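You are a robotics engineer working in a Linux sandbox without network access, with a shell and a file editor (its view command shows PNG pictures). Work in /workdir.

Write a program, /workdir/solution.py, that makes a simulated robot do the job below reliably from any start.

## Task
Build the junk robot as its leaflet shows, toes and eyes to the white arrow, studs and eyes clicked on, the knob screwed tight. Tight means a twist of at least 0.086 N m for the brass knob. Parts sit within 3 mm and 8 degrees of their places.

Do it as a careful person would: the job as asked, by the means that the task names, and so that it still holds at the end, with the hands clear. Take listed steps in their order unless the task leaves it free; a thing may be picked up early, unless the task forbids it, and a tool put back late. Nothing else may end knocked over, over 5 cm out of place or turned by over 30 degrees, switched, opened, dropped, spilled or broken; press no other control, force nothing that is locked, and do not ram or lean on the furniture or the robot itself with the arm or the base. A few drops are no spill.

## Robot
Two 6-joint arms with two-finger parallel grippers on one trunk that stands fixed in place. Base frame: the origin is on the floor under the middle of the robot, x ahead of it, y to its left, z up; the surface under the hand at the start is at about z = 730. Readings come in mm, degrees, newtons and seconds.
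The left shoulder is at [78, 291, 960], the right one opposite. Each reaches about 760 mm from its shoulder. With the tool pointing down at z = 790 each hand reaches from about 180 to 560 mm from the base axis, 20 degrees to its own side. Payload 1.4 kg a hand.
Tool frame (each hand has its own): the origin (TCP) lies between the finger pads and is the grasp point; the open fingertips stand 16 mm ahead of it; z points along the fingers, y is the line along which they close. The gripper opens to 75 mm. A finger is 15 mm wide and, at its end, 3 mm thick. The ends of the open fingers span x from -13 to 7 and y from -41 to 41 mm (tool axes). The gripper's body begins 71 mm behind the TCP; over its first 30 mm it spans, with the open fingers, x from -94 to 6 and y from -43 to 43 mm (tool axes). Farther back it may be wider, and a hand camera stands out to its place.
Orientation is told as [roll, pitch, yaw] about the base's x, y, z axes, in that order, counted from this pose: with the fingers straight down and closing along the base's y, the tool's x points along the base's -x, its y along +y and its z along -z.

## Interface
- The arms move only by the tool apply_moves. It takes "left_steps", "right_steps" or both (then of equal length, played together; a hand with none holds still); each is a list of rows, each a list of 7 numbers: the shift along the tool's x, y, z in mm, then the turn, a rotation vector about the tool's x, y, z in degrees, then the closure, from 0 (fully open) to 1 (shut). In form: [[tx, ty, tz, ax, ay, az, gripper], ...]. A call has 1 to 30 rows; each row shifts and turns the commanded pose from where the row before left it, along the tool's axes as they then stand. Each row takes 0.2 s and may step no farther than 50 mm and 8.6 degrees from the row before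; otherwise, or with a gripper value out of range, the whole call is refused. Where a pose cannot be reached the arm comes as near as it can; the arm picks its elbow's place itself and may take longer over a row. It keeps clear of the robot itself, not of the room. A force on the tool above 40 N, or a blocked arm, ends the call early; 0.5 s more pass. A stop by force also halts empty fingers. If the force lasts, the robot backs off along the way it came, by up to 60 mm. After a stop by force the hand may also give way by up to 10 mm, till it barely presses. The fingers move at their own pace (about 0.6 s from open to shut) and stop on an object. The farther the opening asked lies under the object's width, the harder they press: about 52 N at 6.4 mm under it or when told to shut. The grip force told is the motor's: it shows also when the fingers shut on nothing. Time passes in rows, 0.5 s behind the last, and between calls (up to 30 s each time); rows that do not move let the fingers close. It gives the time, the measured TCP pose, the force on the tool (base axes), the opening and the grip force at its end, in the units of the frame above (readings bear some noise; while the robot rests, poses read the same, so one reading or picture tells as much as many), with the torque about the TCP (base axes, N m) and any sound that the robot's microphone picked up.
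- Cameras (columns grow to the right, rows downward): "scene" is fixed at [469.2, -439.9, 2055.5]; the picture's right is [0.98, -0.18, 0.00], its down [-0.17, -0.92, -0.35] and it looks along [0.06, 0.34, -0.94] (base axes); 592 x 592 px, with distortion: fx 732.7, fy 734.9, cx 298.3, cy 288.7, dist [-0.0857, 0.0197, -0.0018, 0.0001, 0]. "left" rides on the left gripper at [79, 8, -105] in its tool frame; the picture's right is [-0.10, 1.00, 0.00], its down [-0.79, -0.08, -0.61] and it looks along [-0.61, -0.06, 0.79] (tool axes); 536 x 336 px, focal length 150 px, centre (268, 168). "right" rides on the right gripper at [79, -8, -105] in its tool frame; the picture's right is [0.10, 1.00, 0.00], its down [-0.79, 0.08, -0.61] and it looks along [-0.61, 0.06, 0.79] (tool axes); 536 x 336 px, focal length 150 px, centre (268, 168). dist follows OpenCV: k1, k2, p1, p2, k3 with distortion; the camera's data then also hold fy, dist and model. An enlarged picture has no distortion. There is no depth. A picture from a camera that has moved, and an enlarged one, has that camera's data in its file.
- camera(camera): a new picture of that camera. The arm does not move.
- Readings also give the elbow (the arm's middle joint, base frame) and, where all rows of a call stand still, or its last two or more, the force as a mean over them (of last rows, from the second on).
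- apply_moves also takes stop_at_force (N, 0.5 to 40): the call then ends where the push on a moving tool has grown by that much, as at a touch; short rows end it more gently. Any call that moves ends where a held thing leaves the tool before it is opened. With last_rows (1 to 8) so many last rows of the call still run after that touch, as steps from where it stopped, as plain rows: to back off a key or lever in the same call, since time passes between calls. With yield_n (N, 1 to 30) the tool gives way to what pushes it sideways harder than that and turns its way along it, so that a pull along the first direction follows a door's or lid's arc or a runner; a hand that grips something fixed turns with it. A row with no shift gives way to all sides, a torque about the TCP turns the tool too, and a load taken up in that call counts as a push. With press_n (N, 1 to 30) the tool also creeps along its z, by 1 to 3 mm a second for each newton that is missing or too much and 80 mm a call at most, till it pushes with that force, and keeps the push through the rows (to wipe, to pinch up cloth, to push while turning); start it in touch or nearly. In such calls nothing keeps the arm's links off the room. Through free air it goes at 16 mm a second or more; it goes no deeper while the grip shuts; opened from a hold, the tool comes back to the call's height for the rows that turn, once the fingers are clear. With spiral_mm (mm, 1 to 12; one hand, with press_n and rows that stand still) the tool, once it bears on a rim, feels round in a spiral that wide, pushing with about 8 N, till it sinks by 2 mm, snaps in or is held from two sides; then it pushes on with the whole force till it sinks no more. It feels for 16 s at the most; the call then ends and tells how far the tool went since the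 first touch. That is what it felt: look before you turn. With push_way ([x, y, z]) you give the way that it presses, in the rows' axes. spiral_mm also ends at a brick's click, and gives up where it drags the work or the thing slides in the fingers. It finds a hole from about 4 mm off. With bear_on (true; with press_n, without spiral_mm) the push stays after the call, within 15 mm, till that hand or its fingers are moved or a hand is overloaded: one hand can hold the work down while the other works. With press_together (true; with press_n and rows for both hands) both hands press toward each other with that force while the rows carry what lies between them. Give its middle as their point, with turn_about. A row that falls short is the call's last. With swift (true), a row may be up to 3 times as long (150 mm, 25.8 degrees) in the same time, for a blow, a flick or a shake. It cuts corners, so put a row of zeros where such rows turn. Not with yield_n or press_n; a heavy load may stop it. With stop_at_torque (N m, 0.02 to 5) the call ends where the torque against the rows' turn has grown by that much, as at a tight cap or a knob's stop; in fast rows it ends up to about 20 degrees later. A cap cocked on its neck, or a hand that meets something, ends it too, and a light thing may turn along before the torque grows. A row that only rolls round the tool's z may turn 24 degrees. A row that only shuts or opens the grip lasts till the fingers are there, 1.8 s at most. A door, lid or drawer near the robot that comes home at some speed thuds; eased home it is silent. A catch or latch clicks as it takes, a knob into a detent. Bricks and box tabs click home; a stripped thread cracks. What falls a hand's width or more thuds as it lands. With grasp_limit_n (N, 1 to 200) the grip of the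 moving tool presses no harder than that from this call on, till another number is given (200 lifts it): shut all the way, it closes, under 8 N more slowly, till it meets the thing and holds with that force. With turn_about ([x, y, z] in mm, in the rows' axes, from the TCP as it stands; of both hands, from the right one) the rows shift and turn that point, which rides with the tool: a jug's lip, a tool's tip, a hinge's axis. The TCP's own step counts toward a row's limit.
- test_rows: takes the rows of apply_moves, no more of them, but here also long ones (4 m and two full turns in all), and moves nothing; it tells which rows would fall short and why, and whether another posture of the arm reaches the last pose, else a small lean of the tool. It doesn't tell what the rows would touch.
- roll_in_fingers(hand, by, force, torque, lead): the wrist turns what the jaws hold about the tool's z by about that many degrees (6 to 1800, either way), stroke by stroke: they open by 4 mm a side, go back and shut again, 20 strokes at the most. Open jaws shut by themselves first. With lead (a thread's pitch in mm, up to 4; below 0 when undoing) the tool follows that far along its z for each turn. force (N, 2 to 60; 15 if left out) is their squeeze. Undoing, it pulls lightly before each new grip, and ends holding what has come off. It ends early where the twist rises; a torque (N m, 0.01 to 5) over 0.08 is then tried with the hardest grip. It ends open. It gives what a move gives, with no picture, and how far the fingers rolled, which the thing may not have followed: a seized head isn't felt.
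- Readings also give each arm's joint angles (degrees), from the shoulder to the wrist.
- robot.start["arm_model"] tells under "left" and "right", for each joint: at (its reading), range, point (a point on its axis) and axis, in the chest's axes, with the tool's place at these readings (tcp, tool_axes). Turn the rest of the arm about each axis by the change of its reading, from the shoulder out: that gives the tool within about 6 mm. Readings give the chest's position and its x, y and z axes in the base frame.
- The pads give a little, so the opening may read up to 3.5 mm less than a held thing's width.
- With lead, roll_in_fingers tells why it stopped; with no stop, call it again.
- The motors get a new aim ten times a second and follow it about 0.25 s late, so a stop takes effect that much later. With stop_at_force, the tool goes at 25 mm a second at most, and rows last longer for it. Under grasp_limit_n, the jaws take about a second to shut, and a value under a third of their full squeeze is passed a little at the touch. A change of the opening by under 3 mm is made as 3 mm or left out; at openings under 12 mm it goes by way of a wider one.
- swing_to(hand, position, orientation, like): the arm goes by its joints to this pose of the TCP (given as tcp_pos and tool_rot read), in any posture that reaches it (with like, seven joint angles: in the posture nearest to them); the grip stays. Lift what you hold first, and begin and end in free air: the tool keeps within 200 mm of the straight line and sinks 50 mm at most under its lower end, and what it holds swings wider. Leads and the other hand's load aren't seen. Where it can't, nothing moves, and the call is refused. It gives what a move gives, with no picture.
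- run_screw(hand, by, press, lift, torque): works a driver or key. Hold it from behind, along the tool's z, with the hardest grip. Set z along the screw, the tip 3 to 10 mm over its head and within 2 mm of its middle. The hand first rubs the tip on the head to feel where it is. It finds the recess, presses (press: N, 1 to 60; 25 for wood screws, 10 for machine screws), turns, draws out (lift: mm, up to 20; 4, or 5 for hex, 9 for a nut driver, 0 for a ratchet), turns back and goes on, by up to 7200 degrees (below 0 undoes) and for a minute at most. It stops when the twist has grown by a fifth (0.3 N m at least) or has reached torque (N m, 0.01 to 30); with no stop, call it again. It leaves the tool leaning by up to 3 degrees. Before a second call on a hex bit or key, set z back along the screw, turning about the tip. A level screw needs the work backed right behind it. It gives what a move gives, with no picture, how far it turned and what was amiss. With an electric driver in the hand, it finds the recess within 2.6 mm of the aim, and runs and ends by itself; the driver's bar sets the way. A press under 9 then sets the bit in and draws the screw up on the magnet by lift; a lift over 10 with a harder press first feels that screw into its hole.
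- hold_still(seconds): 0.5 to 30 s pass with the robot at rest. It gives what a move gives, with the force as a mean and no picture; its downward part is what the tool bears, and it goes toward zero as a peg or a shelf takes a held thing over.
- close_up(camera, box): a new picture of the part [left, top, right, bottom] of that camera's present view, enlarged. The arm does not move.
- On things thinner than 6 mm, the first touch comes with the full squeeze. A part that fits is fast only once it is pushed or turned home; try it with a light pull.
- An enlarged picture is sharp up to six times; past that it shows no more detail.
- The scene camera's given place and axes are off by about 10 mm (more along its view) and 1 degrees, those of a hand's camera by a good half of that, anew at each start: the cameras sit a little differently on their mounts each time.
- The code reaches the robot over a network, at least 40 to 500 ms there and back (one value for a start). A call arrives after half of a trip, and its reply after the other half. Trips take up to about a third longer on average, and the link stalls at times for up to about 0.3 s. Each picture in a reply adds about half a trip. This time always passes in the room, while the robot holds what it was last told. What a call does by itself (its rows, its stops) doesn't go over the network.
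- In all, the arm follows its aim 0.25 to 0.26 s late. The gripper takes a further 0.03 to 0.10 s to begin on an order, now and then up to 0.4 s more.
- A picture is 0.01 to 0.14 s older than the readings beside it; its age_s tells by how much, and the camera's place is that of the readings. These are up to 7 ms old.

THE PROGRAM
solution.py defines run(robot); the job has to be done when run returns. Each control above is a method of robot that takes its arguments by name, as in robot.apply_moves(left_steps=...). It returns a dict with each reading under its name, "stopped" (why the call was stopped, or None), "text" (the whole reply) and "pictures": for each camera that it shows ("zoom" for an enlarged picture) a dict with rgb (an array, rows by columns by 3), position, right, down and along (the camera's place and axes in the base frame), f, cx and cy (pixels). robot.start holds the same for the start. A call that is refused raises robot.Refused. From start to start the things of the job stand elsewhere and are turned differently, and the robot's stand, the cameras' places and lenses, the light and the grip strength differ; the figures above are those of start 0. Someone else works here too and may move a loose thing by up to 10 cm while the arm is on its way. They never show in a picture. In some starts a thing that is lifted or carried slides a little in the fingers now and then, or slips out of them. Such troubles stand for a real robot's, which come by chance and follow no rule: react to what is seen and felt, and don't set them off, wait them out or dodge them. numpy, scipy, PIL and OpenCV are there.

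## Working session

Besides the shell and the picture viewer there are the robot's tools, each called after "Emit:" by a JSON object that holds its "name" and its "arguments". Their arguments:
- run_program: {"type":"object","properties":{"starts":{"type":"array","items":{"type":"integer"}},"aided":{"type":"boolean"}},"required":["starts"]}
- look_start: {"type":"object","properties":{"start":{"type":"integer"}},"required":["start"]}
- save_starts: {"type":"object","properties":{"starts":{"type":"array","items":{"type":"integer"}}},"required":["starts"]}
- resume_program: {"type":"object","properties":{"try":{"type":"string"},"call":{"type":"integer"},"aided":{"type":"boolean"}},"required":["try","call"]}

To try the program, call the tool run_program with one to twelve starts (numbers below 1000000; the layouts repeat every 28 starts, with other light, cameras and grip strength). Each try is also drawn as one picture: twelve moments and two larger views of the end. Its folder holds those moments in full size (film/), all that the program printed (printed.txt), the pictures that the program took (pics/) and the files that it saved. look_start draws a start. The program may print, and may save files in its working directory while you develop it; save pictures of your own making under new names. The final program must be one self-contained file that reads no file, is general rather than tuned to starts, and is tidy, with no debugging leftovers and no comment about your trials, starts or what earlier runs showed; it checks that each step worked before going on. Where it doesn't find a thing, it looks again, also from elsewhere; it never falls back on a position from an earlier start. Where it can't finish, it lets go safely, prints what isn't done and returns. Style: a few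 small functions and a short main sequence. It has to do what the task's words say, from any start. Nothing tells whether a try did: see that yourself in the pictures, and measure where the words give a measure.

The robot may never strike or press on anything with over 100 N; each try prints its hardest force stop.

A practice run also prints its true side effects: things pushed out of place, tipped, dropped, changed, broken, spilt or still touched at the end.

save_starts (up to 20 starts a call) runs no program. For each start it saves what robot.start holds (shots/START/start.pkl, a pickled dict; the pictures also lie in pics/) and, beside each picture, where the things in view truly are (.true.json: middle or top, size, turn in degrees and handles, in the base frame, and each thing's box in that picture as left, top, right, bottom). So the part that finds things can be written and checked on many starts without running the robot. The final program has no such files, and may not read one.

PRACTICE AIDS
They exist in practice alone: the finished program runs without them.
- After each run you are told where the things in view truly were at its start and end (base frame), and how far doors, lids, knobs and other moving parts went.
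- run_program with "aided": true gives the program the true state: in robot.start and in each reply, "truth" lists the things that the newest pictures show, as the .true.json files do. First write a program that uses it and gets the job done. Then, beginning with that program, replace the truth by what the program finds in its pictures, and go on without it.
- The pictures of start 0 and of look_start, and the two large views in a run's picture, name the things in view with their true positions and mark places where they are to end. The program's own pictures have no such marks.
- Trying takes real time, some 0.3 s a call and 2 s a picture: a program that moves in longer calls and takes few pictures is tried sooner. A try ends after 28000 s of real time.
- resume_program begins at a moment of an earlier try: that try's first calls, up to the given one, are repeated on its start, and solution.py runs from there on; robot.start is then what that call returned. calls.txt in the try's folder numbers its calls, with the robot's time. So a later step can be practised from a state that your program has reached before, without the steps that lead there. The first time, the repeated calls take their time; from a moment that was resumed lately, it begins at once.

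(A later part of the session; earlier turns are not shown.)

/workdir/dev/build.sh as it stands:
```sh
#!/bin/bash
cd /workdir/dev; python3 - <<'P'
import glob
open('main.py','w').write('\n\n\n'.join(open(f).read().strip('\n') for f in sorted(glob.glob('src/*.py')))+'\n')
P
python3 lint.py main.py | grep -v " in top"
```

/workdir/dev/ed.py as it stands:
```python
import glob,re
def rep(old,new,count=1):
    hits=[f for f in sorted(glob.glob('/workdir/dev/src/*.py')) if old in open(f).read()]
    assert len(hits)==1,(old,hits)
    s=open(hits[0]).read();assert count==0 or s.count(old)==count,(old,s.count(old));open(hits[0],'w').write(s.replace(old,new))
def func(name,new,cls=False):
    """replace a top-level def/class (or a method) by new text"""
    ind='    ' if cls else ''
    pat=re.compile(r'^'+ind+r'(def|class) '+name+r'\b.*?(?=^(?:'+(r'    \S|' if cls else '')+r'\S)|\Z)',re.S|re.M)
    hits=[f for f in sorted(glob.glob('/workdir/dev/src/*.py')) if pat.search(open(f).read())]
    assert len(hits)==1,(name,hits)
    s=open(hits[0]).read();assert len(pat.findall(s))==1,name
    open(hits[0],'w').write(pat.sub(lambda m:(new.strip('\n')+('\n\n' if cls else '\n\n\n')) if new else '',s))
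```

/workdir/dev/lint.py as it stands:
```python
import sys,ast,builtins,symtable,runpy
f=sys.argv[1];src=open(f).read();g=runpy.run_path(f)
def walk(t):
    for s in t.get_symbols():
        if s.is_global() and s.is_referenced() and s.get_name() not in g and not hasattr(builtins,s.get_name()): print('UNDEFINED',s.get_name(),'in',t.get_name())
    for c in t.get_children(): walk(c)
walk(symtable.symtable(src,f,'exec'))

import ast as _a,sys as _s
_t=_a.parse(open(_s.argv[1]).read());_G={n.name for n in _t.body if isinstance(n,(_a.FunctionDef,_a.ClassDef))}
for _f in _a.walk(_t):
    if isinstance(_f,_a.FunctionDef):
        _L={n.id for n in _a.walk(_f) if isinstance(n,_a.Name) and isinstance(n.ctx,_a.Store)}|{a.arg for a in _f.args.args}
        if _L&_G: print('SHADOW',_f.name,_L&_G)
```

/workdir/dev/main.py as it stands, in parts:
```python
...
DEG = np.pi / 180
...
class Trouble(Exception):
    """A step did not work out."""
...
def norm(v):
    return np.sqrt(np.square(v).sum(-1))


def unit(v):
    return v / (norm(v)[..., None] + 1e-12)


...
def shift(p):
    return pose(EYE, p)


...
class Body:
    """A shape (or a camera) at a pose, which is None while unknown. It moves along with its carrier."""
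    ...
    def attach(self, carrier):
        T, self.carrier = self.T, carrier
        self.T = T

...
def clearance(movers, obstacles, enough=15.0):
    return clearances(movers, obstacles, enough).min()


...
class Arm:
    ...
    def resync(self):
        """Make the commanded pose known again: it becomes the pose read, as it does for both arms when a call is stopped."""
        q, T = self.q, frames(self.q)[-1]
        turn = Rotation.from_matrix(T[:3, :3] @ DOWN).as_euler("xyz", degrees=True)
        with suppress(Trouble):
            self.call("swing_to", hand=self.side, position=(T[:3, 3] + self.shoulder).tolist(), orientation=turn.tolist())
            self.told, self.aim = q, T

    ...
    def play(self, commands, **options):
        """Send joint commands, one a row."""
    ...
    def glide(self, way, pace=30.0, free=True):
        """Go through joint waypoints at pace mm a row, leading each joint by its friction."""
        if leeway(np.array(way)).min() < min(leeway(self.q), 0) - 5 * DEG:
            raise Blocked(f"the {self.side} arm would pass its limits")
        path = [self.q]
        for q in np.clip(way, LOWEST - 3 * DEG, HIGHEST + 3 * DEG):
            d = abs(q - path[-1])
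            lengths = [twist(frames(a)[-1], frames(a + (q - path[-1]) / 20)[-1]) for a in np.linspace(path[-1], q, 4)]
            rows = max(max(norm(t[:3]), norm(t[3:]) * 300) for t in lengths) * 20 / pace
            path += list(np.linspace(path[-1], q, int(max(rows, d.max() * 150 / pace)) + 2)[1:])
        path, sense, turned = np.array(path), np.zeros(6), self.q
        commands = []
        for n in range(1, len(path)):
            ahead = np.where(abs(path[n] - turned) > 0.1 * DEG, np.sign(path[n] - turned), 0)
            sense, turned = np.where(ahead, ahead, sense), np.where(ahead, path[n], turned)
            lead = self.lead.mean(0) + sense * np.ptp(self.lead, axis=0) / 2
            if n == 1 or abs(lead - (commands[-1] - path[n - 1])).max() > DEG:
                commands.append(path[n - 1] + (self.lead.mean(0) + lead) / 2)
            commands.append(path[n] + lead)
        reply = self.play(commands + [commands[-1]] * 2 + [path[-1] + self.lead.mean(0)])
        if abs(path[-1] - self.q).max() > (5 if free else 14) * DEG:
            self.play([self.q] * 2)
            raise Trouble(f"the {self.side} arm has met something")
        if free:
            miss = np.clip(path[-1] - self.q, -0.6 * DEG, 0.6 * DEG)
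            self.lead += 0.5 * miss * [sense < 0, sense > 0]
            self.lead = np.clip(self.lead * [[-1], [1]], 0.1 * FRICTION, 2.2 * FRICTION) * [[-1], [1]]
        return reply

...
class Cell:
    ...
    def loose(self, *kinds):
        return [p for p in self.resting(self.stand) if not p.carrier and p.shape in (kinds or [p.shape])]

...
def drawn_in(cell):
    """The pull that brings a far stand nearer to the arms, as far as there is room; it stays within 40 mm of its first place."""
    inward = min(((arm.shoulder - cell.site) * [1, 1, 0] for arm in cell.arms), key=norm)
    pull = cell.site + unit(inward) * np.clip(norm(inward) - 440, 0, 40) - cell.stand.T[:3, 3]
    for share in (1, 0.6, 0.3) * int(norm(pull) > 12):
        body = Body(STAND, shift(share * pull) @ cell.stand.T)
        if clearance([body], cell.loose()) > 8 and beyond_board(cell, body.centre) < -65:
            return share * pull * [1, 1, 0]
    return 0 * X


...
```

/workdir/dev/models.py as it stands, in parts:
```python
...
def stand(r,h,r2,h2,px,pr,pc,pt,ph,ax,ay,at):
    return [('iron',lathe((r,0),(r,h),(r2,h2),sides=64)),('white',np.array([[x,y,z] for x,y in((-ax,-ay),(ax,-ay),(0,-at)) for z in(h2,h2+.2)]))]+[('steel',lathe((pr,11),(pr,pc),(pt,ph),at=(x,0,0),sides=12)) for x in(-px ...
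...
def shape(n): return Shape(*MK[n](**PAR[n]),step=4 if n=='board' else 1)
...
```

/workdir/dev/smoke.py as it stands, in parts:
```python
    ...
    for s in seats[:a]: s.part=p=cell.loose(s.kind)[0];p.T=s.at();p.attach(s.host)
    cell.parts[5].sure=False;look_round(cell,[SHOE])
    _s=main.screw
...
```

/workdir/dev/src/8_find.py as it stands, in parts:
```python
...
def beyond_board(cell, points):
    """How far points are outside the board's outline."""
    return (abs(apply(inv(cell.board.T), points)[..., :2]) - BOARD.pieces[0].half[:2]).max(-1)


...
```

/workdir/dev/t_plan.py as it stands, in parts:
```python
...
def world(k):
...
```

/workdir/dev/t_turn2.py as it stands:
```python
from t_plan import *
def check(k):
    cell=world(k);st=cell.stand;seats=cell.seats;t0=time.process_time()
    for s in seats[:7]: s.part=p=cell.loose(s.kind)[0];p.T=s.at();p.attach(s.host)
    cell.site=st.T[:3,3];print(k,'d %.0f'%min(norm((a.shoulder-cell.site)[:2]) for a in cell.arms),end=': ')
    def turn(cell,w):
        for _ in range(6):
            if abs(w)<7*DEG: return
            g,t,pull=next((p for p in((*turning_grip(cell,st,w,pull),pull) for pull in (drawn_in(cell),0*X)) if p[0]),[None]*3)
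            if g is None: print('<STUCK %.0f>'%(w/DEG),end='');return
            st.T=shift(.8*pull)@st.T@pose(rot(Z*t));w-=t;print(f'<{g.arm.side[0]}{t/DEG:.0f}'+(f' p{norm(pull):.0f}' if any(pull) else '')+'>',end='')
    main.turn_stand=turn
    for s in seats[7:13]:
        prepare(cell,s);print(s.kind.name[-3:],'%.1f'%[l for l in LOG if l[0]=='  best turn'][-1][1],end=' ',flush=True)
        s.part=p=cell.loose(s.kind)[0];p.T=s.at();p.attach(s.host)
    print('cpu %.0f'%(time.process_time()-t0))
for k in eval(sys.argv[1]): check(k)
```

```bash
cd /workdir/dev; cat > e_.py <<'E'
from ed import *
rep('''        if abs(path[-1] - self.q).max() > (5 if free else 14) * DEG:
            self.play([self.q] * 2)
            raise Trouble(f"the {self.side} arm has met something")
        if free:
            miss = np.clip(path[-1] - self.q, -0.6 * DEG, 0.6 * DEG)
            self.lead += 0.5 * miss * [sense < 0, sense > 0]
''','''        miss = path[-1] - self.q
        if abs(miss).max() > (5 if free else 14) * DEG:
            self.play([self.q] * 2)
            raise Trouble(f"the {self.side} arm has met something")
        if free and abs(miss).max() > 1.8 * DEG:
            self.resync()
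        elif free:
            self.lead += 0.5 * miss.clip(-0.6 * DEG, 0.6 * DEG) * [sense < 0, sense > 0]
''')
E
python3 e_.py; bash build.sh; sed -i 's/    cell.parts\[5\].sure=False;look_round(cell,\[SHOE\])/    cell.site=cell.stand.T[:3,3];cell.parts[5].sure=False;look_round(cell,[SHOE])/' smoke.py
(timeout 500 python3 smoke.py 0 0 9 2>&1 | tail -n 3) & (timeout 500 python3 smoke.py 7 6 13 2>&1 | tail -n 3; timeout 300 python3 smoke.py 14 12 27 2>&1 | tail -n 3); wait
```

```text
#406   seat 0.64 [0. 0. 0.] [0. 0. 0.]
269
smoke ok
#588   seat 0.67 [0. 0. 0.] [0. 0. 0.]
292
smoke ok
#420   seat 0.73 [0. 0. 0.] [0. 0. 0.]
275
smoke ok
```

```bash
cd /workdir/dev; cat > t_.py <<'E'
from t_plan import *
cell=world(23);st=cell.stand;cell.site=st.T[:3,3]
for s in cell.seats[:7]: s.part=p=cell.loose(s.kind)[0];p.T=s.at();p.attach(s.host)
inward = min(((arm.shoulder - cell.site) * [1, 1, 0] for arm in cell.arms), key=norm)
pull = cell.site + unit(inward) * np.clip(norm(inward) - 440, 0, 40) - cell.stand.T[:3, 3]
print(cell.site,pull)
for share in (1,.6,.3,0):
    body = Body(STAND, shift(share * pull) @ cell.stand.T)
    print(share,clearance([body], cell.loose()),beyond_board(cell, body.centre),[(p.shape.name,round(clearance([body],[p]),1)) for p in cell.loose() if clearance([body],[p])<20])
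E
python3 t_.py; cat src/8_find.py
```

```text
[517. 134. 758.] [-37.6   13.66   0.  ]
1 15.0 -52.844956189497566 [('shoulder stud', np.float64(15.0)), ('shoulder stud', np.float64(15.0)), ('red cog', np.float64(15.0)), ('spring arm', np.float64(15.0)), ('spring arm', np.float64(15.0)), ('collar cog', np.float64(15.0)), ('spice tin', np.float64(15.0)), ('eye', np.float64(15.0)), ('eye', np.float64(15.0)), ('bell dome', np.float64(15.0)), ('blue bead', np.float64(15.0)), ('brass knob', np.float64(15.0))]
0.6 15.0 -46.3277247777624 [('shoulder stud', np.float64(15.0)), ('shoulder stud', np.float64(15.0)), ('red cog', np.float64(15.0)), ('spring arm', np.float64(15.0)), ('spring arm', np.float64(15.0)), ('collar cog', np.float64(15.0)), ('spice tin', np.float64(15.0)), ('eye', np.float64(15.0)), ('eye', np.float64(15.0)), ('bell dome', np.float64(15.0)), ('blue bead', np.float64(15.0)), ('brass knob', np.float64(15.0))]
0.3 15.0 -41.43980121896101 [('shoulder stud', np.float64(15.0)), ('shoulder stud', np.float64(15.0)), ('red cog', np.float64(15.0)), ('spring arm', np.float64(15.0)), ('spring arm', np.float64(15.0)), ('collar cog', np.float64(15.0)), ('spice tin', np.float64(15.0)), ('eye', np.float64(15.0)), ('eye', np.float64(15.0)), ('bell dome', np.float64(15.0)), ('blue bead', np.float64(15.0)), ('brass knob', np.float64(15.0))]
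0 15.0 -36.55187766015956 [('shoulder stud', np.float64(15.0)), ('shoulder stud', np.float64(15.0)), ('red cog', np.float64(15.0)), ('spring arm', np.float64(15.0)), ('spring arm', np.float64(15.0)), ('collar cog', np.float64(15.0)), ('spice tin', np.float64(15.0)), ('eye', np.float64(15.0)), ('eye', np.float64(15.0)), ('bell dome', np.float64(15.0)), ('blue bead', np.float64(15.0)), ('brass knob', np.float64(15.0))]
# ---------------------------------------------------------------- finding things

def ground(cell, points):
    """Height of the table, the board or the stand's foot under each point."""
    on_stand = cell.stand.T is not None and norm((points - cell.stand.T[:3, 3])[..., :2]) < 56
    return cell.board.T[2, 3] - 12 * (beyond_board(cell, points) > 0) + 16 * on_stand


def beyond_board(cell, points):
    """How far points are outside the board's outline."""
    return (abs(apply(inv(cell.board.T), points)[..., :2]) - BOARD.pieces[0].half[:2]).max(-1)


def ray(view, pixels):
    u = (pixels - view.middle) / view.f
    return np.concatenate([u, np.ones_like(u[..., :1])], -1) @ view.camera.T[:3, :3].T


def settle(cell, body, eye):
    """Slide a body along the line of sight until it lies on what is under it."""
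    sight = (body.centre - eye) / (body.centre - eye)[2]
    for _ in range(3):
        points = apply(body.T, np.vstack([body.shape.cloud, body.shape.corners]))
        body.T = shift(sight * (ground(cell, points) - points[:, 2]).max()) @ body.T


def paint(view, bodies, canvas, values=None, corner=0, scale=1):
    """Draw the bodies' pieces on a canvas from far to near."""
    pieces = [(apply(b.T, p.corners), p.colour) for b in bodies for p in b.shape.pieces]
    depths = [apply(inv(view.camera.T), corners)[:, 2].min() for corners, _ in pieces]
    for n in np.argsort(depths)[::-1]:
        if depths[n] > 5:
            hull = cv2.convexHull(np.rint((view.pixels(pieces[n][0]) - corner) * scale * 8).astype(np.int32))
            cv2.fillConvexPoly(canvas, hull, values[pieces[n][1]] if values else 1, shift=3)
    return canvas


def ways_to_lie(cell, kind, place):
    """Orientations that a part may have at a place: resting on a face, or leaning over the board's edge."""
    out = abs(apply(inv(cell.board.T), place)[:2]) - BOARD.pieces[0].half[:2]
    outward = cell.board.T[:3, out.argmax()] * np.sign(apply(inv(cell.board.T), place)[out.argmax()])
    leans = [a for a in (11, 28, 45, 60) if abs(out.max()) < kind.radius * (1 + (kind is LIMB)) and a * kind.radius < 1150]
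    for lean, rest in [(0, r) for r in kind.rests] + [(a, r) for a in leans for r in kind.rests if abs(r[2, 2]) > 0.99 or a < 15]:
        count = 1 if kind.plain and abs(rest[2, 2]) > 0.99 else int(np.clip(kind.radius * 1.3, 18, 60))
        yield lean, [rot(np.cross(Z, outward) * lean * DEG) @ rot(Z * 2 * np.pi * n / count) @ rest for n in range(count)]


def best_guesses(cell, view, maps, kind, frame):
    """For each way to lie, the pose in which a kind of part covers the colours in a frame of the picture best."""
    eye, sight = view.camera.T[:3, 3], ray(view, frame[:2] + frame[2:] / 2)
    place = eye + sight * (cell.board.T[2, 3] + min(kind.centre[2], 30) - eye[2]) / sight[2]
    density = view.f / apply(inv(view.camera.T), place)[2]
    scale = min(1, (10 + 0.45 * kind.radius) / kind.radius / density)
    half = int(1.2 * kind.radius * density * scale) + 4
    reach = half + int(0.4 * half + (frame[2:].max() / 3 + 35 * density * (kind.radius > 40)) * scale)
    corner = view.pixels(place) - reach / scale
    names = sorted({p.colour for p in kind.pieces} - set(VAGUE))
    crops = [cv2.warpAffine(maps[n], np.c_[2 * np.eye(2), -corner] * scale, (2 * reach, 2 * reach)) for n in names]
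    values, guesses = {n: k + 1 for k, n in enumerate(names + VAGUE)}, []
    for lean, turns in ways_to_lie(cell, kind, place):
        trials = []
        for R in turns:
            body = Body(kind, pose(R, place - R @ kind.centre))
            stamp = paint(view, [body], np.zeros((2 * half, 2 * half), np.uint8), values,
                          view.pixels(place) - half / scale, scale)
            masks = [np.float32(stamp == values[n]) for n in names]
            masks = [m / np.sqrt(m.sum() + 9) / sum(np.sqrt(k.sum()) for k in masks) for m in masks]
            rim = np.float32((cv2.dilate(stamp, np.ones((5, 5))) > 0) & (stamp == 0))
            masks[names.index(kind.pieces[0].colour)] -= 0.8 * rim / rim.sum()
            match = sum(cv2.matchTemplate(c, np.float32(m), cv2.TM_CCORR) for c, m in zip(crops, masks))
            _, score, _, at = cv2.minMaxLoc(match)
            body.T = shift(eye + ray(view, corner + np.add(at, half) / scale) * view.f / density - place) @ body.T
            trials.append((score, lean, body))
        trials.sort(key=lambda t: -t[0])
        opposite = [t for t in trials if np.trace(t[2].T[:3, :3].T @ trials[0][2].T[:3, :3]) < 0]
        guesses += trials[:1] + opposite[:1]
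    top = max(g[0] for g in guesses)
    return sorted([g for g in guesses if g[0] > max(0.3, top - 0.15)], key=lambda g: g[1] / 500 - g[0])[:16]


def colour_maps(cell, view, kinds, screens):
    """For each colour of these kinds, where the picture (at half size) shows it, apart from known things."""
    sight = ray(view, np.dstack(np.meshgrid(*[np.arange(0, n, 8) for n in view.size])))
    eye = view.camera.T[:3, 3]
    below = apply(inv(cell.board.T), eye + sight * (cell.board.T[2, 3] - eye[2]) / np.minimum(sight[..., 2:], -0.01))
    grounds = [cell.board] + [cell.stand] * bool(cell.tin.carrier)
    whites = [cell.easel, Body(STAND.marks, cell.stand.T)] if cell.seats[0].part and TIN not in kinds else []
    known = paint(view, [b for b in screens if b not in grounds] + whites, np.zeros(view.size[::-1], np.uint8))
    free = cv2.dilate(known, np.ones((3, 3)))[::2, ::2] == 0
    table = (abs(below[..., :2]) < [420, 350 if whites or TIN in kinds else 230]).all(-1)
    free &= table.repeat(4, 0).repeat(4, 1)[:free.shape[0], :free.shape[1]]
    tint = tints(view.smooth[::2, ::2] * view.camera.gain)
    return {name: np.float32(likeness(tint, COLOURS[name]) * free) for name in {p.colour for k in kinds for p in k.pieces}}


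def credit(views, body, screens, edge_score):
    """How believable a fitted pose is; most parts lie as they are meant to."""
    up = abs(body.T[2, 2]) if body.shape.ends_alike else body.T[2, 2]
    return edge_score * np.sqrt(colour_match(views, body, screens)) - 0.03 * (up < 0.999) - 0.03 * (up < 0.75)


def marks_shown(views, body, screens):
    """How clearly the pictures show a body's marks where its pose has them, set off from the face that bears them."""
    marks, evidence = Body(body.shape.marks, body.T), 0
    for view in views:
        colours, piece = surface(view, marks, [body] + screens)
        red, blue, light = tint = np.array(tints(colours))
        face = np.median(view.colours(view.pixels(apply(body.T, [[[x, -18, 15] for x in range(-20, 21, 4)]]))), 1)
        if body.shape is STAND:
            evidence += 2 * (light + 0.1).clip(-0.4, 0.4).sum()
        elif body.shape is TIN:  # its peg mirrors the teal
            evidence += (likeness((-0.35 * blue, blue, light + 0.2), COLOURS["brass"]) - 0.35).sum()
        else:
            evidence += (likeness(tint, marks.shape.colours[piece].T) * (norm((tint - tints(face)).T) > 0.2) - 0.35).sum()
    return evidence


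def pupil_shown(views, body, screens):
    """How clearly the pictures show an eye's pupil, which is wider than its hole, on the side where its pose has it."""
    evidence = 0
    for view in views:
        facing = unit(view.camera.T[:3, 3] - body.centre) @ body.T[:3, 2]
        rings = apply(body.T, [lathe((radius, 10.4 * (facing > 0)), sides=12) for radius in (3.9, 6.8)])
        inner, outer = tints(view.colours(view.pixels(rings)))[2]
        evidence += 5 * facing * (outer - inner - 0.4).clip(-0.4, 0.4) @ visible(view.camera.T[:3, 3], rings[0], screens)
    return evidence


def heel_shown(views, body, screens):
    """How clearly the pictures show the step of a shoe's heel on its top, or none on its sole. From behind it hardly shows."""
    evidence = 0
    for view in views:
        eye = view.camera.T[:3, 3]
        _, behind, facing = unit(eye - body.T[:3, 3]) @ body.T[:3, :3]
        lines = apply(body.T, [[rot(Z * a * DEG) @ [0, -r, 11.8 * (facing > 0)] for r in np.arange(7, 17, 0.3)] for a in range(-20, 21, 5)])
        if abs(facing) > 0.3 and visible(eye, lines[::4, ::11].reshape(-1, 3), screens).all():
            light = tints(view.colours(view.pixels(lines)))[2]
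            step = np.median(abs(2 * light[:, 4:-4] - light[:, :-8] - light[:, 8:]).max(1))
            evidence += np.sign(facing) * np.clip(50 * step - 10, -10 * (behind < 0), 10)
    return evidence


def turn_right_way(views, body, screens):
    """Give a body half a turn if its marks clearly show on another side. Returns whether they do."""
    kind, screens = body.shape, [b for b in screens if b is not body]
    tests = {STAND: (marks_shown, Z), TIN: (marks_shown, Z), HEAD: (marks_shown, Z, X, Y), EYEBALL: (pupil_shown, X), SHOE: (heel_shown, Y)}
    if kind not in tests:
        return False
    shown, *axes = tests[kind]
    poses = [body.T] + [kind.flipped(body.T, axis) for axis in axes]
    scores = [shown(views, Body(kind, T), screens) + 5 * (T is poses[0]) for T in poses]
    log("  marks", np.array(scores))
    body.T = poses[np.argmax(scores)]
    return np.argmax(scores) > 0


def try_all_turns(view, body, screens):
    """Settle on its edges how a body is turned whose colours hardly tell."""
    def attempt(turn):
        body.T = body.T @ pose(rot(Z * turn * DEG))
        return fit([view], [body], {body: flat(1.5, 6)}, screens, (14, 5, 3))[0]

    keep_best([body], attempt, range(0, 360, 12))


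def proposals(cell, view, kinds, screens):
    """Scored poses for parts of these kinds in one picture."""
    maps, found = colour_maps(cell, view, kinds, screens), []
    for kind in kinds:
        mask = sum(maps[piece.colour] for piece in kind.pieces[:1 + (kind is REEL)]) > 0.5
        mask = cv2.morphologyEx(np.uint8(mask), cv2.MORPH_OPEN, np.ones((2, 2)))
        for blob in cv2.connectedComponentsWithStats(cv2.dilate(mask, np.ones((2, 2))))[2][1:] * [2, 2, 2, 2, 4]:
            depth = (cell.board.T[2, 3] - view.camera.T[2, 3]) / ray(view, blob[:2] + blob[2:4] / 2)[2]
            if not 0.6 * kind.pieces[0].radius < np.sqrt(blob[4]) * depth / view.f < 3 * kind.radius:
                continue
            for n, (_, lean, body) in enumerate(best_guesses(cell, view, maps, kind, blob[:4])):
                if n > 5 and max(score for score, _ in found[-n:]) > 0.45:
                    break
                tilt = 0.12 if lean or 0.1 < abs(body.T[2, 2]) < 0.99 else 1e-4
                for reaches in ((int(3 * view.f / depth) + 4, 4), (3, 3)):
                    settle(cell, body, view.camera.T[:3, 3])
                    score = fit([view], [body], {body: [1.5, 1.5, 0.01, tilt, tilt, 0.1]}, screens, reaches)[0]
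                found.append((credit([view], body, screens, score), body))
    return found


def overlap(a, b):
    return any(p.distance(apply(inv(b.T) @ a.T, [q.centre for q in a.shape.pieces])).min() < 1
               for p in b.shape.pieces) or clearance([a], [b]) < -3


def recognise(cell, view):
    """Give a pose to each part that has none and that shows in a picture."""
    for large in (True, False):
        kinds = [k for k in dict.fromkeys(p.shape for p in cell.parts if p.T is None) if (k.radius > 30) == large]
        for score, body in sorted(proposals(cell, view, kinds, cell.screens()) if kinds else [], key=lambda f: -f[0]):
            lost = [p for p in cell.parts if p.T is None and p.shape is body.shape]
            taken = cell.resting() + [p for p in cell.phantoms if p.shape is body.shape]
            if lost and score > 0.3 and not any(overlap(body, p) for p in taken):
                if body.shape is STAND:
                    try_all_turns(view, body, cell.screens())
                turn_right_way([view], body, cell.screens())
                as_laid_out = body.T[2, 2] > 0.9999 and not on_edge(cell, body) and not cell.arms[0].sightings
                lost[0].T, lost[0].sure = body.T, score > 0.5 and as_laid_out
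                log("found", body.shape.name, score, body.centre, np.arccos(body.T[2, 2].clip(-1, 1)) / DEG, lost[0].sure)


def on_edge(cell, body):
    return np.ptp(ground(cell, apply(body.T, body.shape.corners))) > 0


def notice_changes(cell, view):
    """Forget the poses of those loose parts that a picture does not show where they were."""
    notice_turning(cell, view)
    for part in cell.loose():
        size = part.shape.radius * view.f / norm(part.centre - view.camera.T[:3, 3])
        if size < 8 or not view.inside(view.pixels(part.centre), size):
            continue
        body, screens = Body(part.shape, part.T), [b for b in cell.screens() if b is not part]
        if (len(surface(view, body, screens)[1]) > 0.5 * len(surface(view, body, [])[1]) + 5
                and colour_match([view], body, screens) < 0.2
                and fit([view], [body], {body: spread(1, 1)}, screens, (5, 3))[0] < 0.3):
            log("gone", part.shape.name, part.centre)
            part.T, cell.changed = None, True


def notice_turning(cell, view):
    """Correct the poses of the stand and of the head on it where a picture clearly shows them otherwise."""
    def attempt(turn):
        if turn is None:
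            return 1.2 * fit([view], bodies, {part: flat(0.5 * bool(play) + 0.01, 0.3)}, cell.screens(), (4, 3)).sum() + 0.15
        part.T = part.T @ pose(rot(Z * turn * DEG))
        return fit([view], bodies, {part: flat(play + 0.01, 10)}, cell.screens(), (25, 8, 4, 3)).sum() - abs(turn) / 500

    for part, play, turns in ((cell.stand, 3, [None, 0]), (cell.head, 0, [None, 0, -25, 25, -50, 50])):
        bodies, start = [p for p in cell.built() if p.rides(part)], part.T
        if bodies and cell.tin.rides(cell.stand):
            keep_best([part], attempt, turns, 0.75 * len(bodies))
            log("turned", part.shape.name, twist(start, part.T) / spread(1, 1)) if norm(twist(start, part.T) / spread(1, 1)) > 2 else 0


def survey(cell):
    """One sharp picture of the board and its surroundings, joined from enlarged ones."""
    camera = cell.scene
    spots = camera.pixels(apply(cell.board.T, [[x, y, z] for x in range(-380, 400, 20) for y in range(-220, 240, 20)
                                               for z in (0, 100 * (abs(x) < 260 and abs(y) < 170))]))
    spots = spots[((spots > 0) & (spots < camera.size)).all(1)]
    side = max(camera.data["f"] * 250 / norm(cell.board.centre - camera.T[:3, 3]), camera.size[0] / 6.2)
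    tiles = [camera.zoom(spots.min(0) + (n + 0.5) * side, side * 0.53) for n in np.unique((spots - spots.min(0)) // side, axis=0)]
    f = min(t.f for t in tiles)
    middle = np.max([t.middle * f / t.f for t in tiles], 0)
    size = (middle + np.max([(t.size - t.middle) * f / t.f for t in tiles], 0)).astype(int)
    rgb = np.zeros((*size[::-1], 3), np.uint8)
    for t in tiles:
        warp = np.c_[np.eye(2) * f / t.f, middle - t.middle * f / t.f]
        cv2.warpAffine(t.rgb, warp, size, rgb, cv2.INTER_LINEAR, cv2.BORDER_TRANSPARENT)
    return View({"rgb": rgb, "f": f, "cx": middle[0] + 0.5, "cy": middle[1] + 0.5}, camera)


def greenness(colours):
    red, blue, _ = tints(colours)
    return -(red + blue) / 2


def find_board(cell):
    """The board's pose, roughly: where, within the arms' reach, a grey rectangle of its size lies on the green table."""
    view, step = View(cell.scene.data, cell.scene), 6
    places = np.dstack(np.meshgrid(np.arange(50, 900, step), np.arange(-450, 550, step), BOARD_LEVEL))
    colours = view.colours(cell.scene.pixels(places))
    green, lit = greenness(colours), (tints(colours)[2] > -0.7) & view.inside(cell.scene.pixels(places))
    grey = np.float32(np.sign(np.percentile(green[lit], 90) - 0.065 - green) * lit)
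    reach, trials = np.min([norm((places - arm.shoulder)[..., :2]) for arm in cell.arms], 0) < 620, []
    for turn in np.arange(-90, 90, 2) * DEG:
        offsets = np.dstack(np.meshgrid(*[np.arange(-60, 61) * step] * 2)) @ rot(Z * turn)[:2, :2]
        outside = (abs(offsets) - BOARD.pieces[0].half[:2]).max(2)
        _, score, _, at = cv2.minMaxLoc(cv2.filter2D(grey, -1, -np.sign(outside) * (abs(outside) < 40)) * reach)
        trials.append((score, pose(rot(Z * turn), places[at[1], at[0]])))
    T = max(trials, key=lambda t: t[0])[1]
    log("board", [round(s) for s, P in sorted(trials, key=lambda t: -t[0]) if P is T or norm(P[:3, 3] - T[:3, 3]) > 40][:2])
    T = T if T[:3, 1] @ T[:3, 3] > 0 else T @ pose(rot(Z * np.pi))
    cell.board, cell.easel = Body(BOARD, T), Body(EASEL, T @ shift([30, 185, -12]))
    cell.fixed += [cell.board, cell.easel, Body(TABLE, T), Body(WALL, T)]


def find_easel(cell, view):
    """Where the leaflet stands: along its foot the table's green ends."""
    def step(T):
        green = greenness(view.colours(view.pixels(apply(T, strips))))
        return np.minimum(green[:2].mean(0) - green[2:].mean(0), 0.1).sum()

    strips = np.dstack(np.meshgrid(np.arange(-210, 211, 10), [-7, -3, 3, 7], 0))
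    cell.easel.T = max((cell.board.T @ pose(rot(Z * turn * DEG), (x, y, -12)) for turn in range(-16, 17)
                        for x in range(-100, 160, 15) for y in range(195, 300, 3)), key=step)


def balance(cell, view):
    """Set a camera's gain so that the board looks middle grey."""
    view.camera.gain *= 128 / np.median(surface(view, cell.board, cell.screens())[0], 0)


def align_scene(cell):
    """Correct the scene camera's pose on the board's edges, then find the parts."""
    whole, free = cell.scene.view(cell.board.centre, 360), {cell.scene: [7, 7, 15, .012, .012, .015]}
    keep_best([cell.scene], lambda _: fit([whole], [cell.board], free, cell.screens(), (40, 12, 4, 3))[0], range(4))
    view = survey(cell)
    log("board", fit([view], [cell.board], {cell.scene: [5, 5, 8, .004, .004, .002]}, cell.screens(), (6, 4, 3)))
    balance(cell, view)
    find_easel(cell, whole)
    recognise(cell, view)
```

```bash
cd /workdir/dev; cat > e_.py <<'E'
from ed import *
rep('''        if clearance([body], cell.loose()) > 8 and beyond_board(cell, body.centre) < -65:''','''        if clearance([body], cell.loose()) > 8 and beyond_board(cell, body.centre) < max(beyond_board(cell, cell.site), -65):''')
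E
python3 e_.py; bash build.sh; grep -n "1.8 \* DEG" src/6_arm.py; timeout 400 python3 t_turn2.py "[23]"; rm -rf src_035; cp -r src src_035; cat /workdir/solution.py; df -h /workdir | tail -1; du -sh /workdir/runs
```

```text
224:        if free and abs(miss).max() > 1.8 * DEG:
23 d 486: <r43 p40><STUCK 7>tud 1.0 tud 0.5 <STUCK 50>cog 1.1 <STUCK 60>arm 1.4 <r-40>arm 1.1 cog 0.6 cpu 26
import sys; sys.path.insert(0,'/workdir/dev')
import lab
def run(robot): lab.whole(robot,cap=110)
/dev/vda        252G   15G   67G  19% /
14G	/workdir/runs
```

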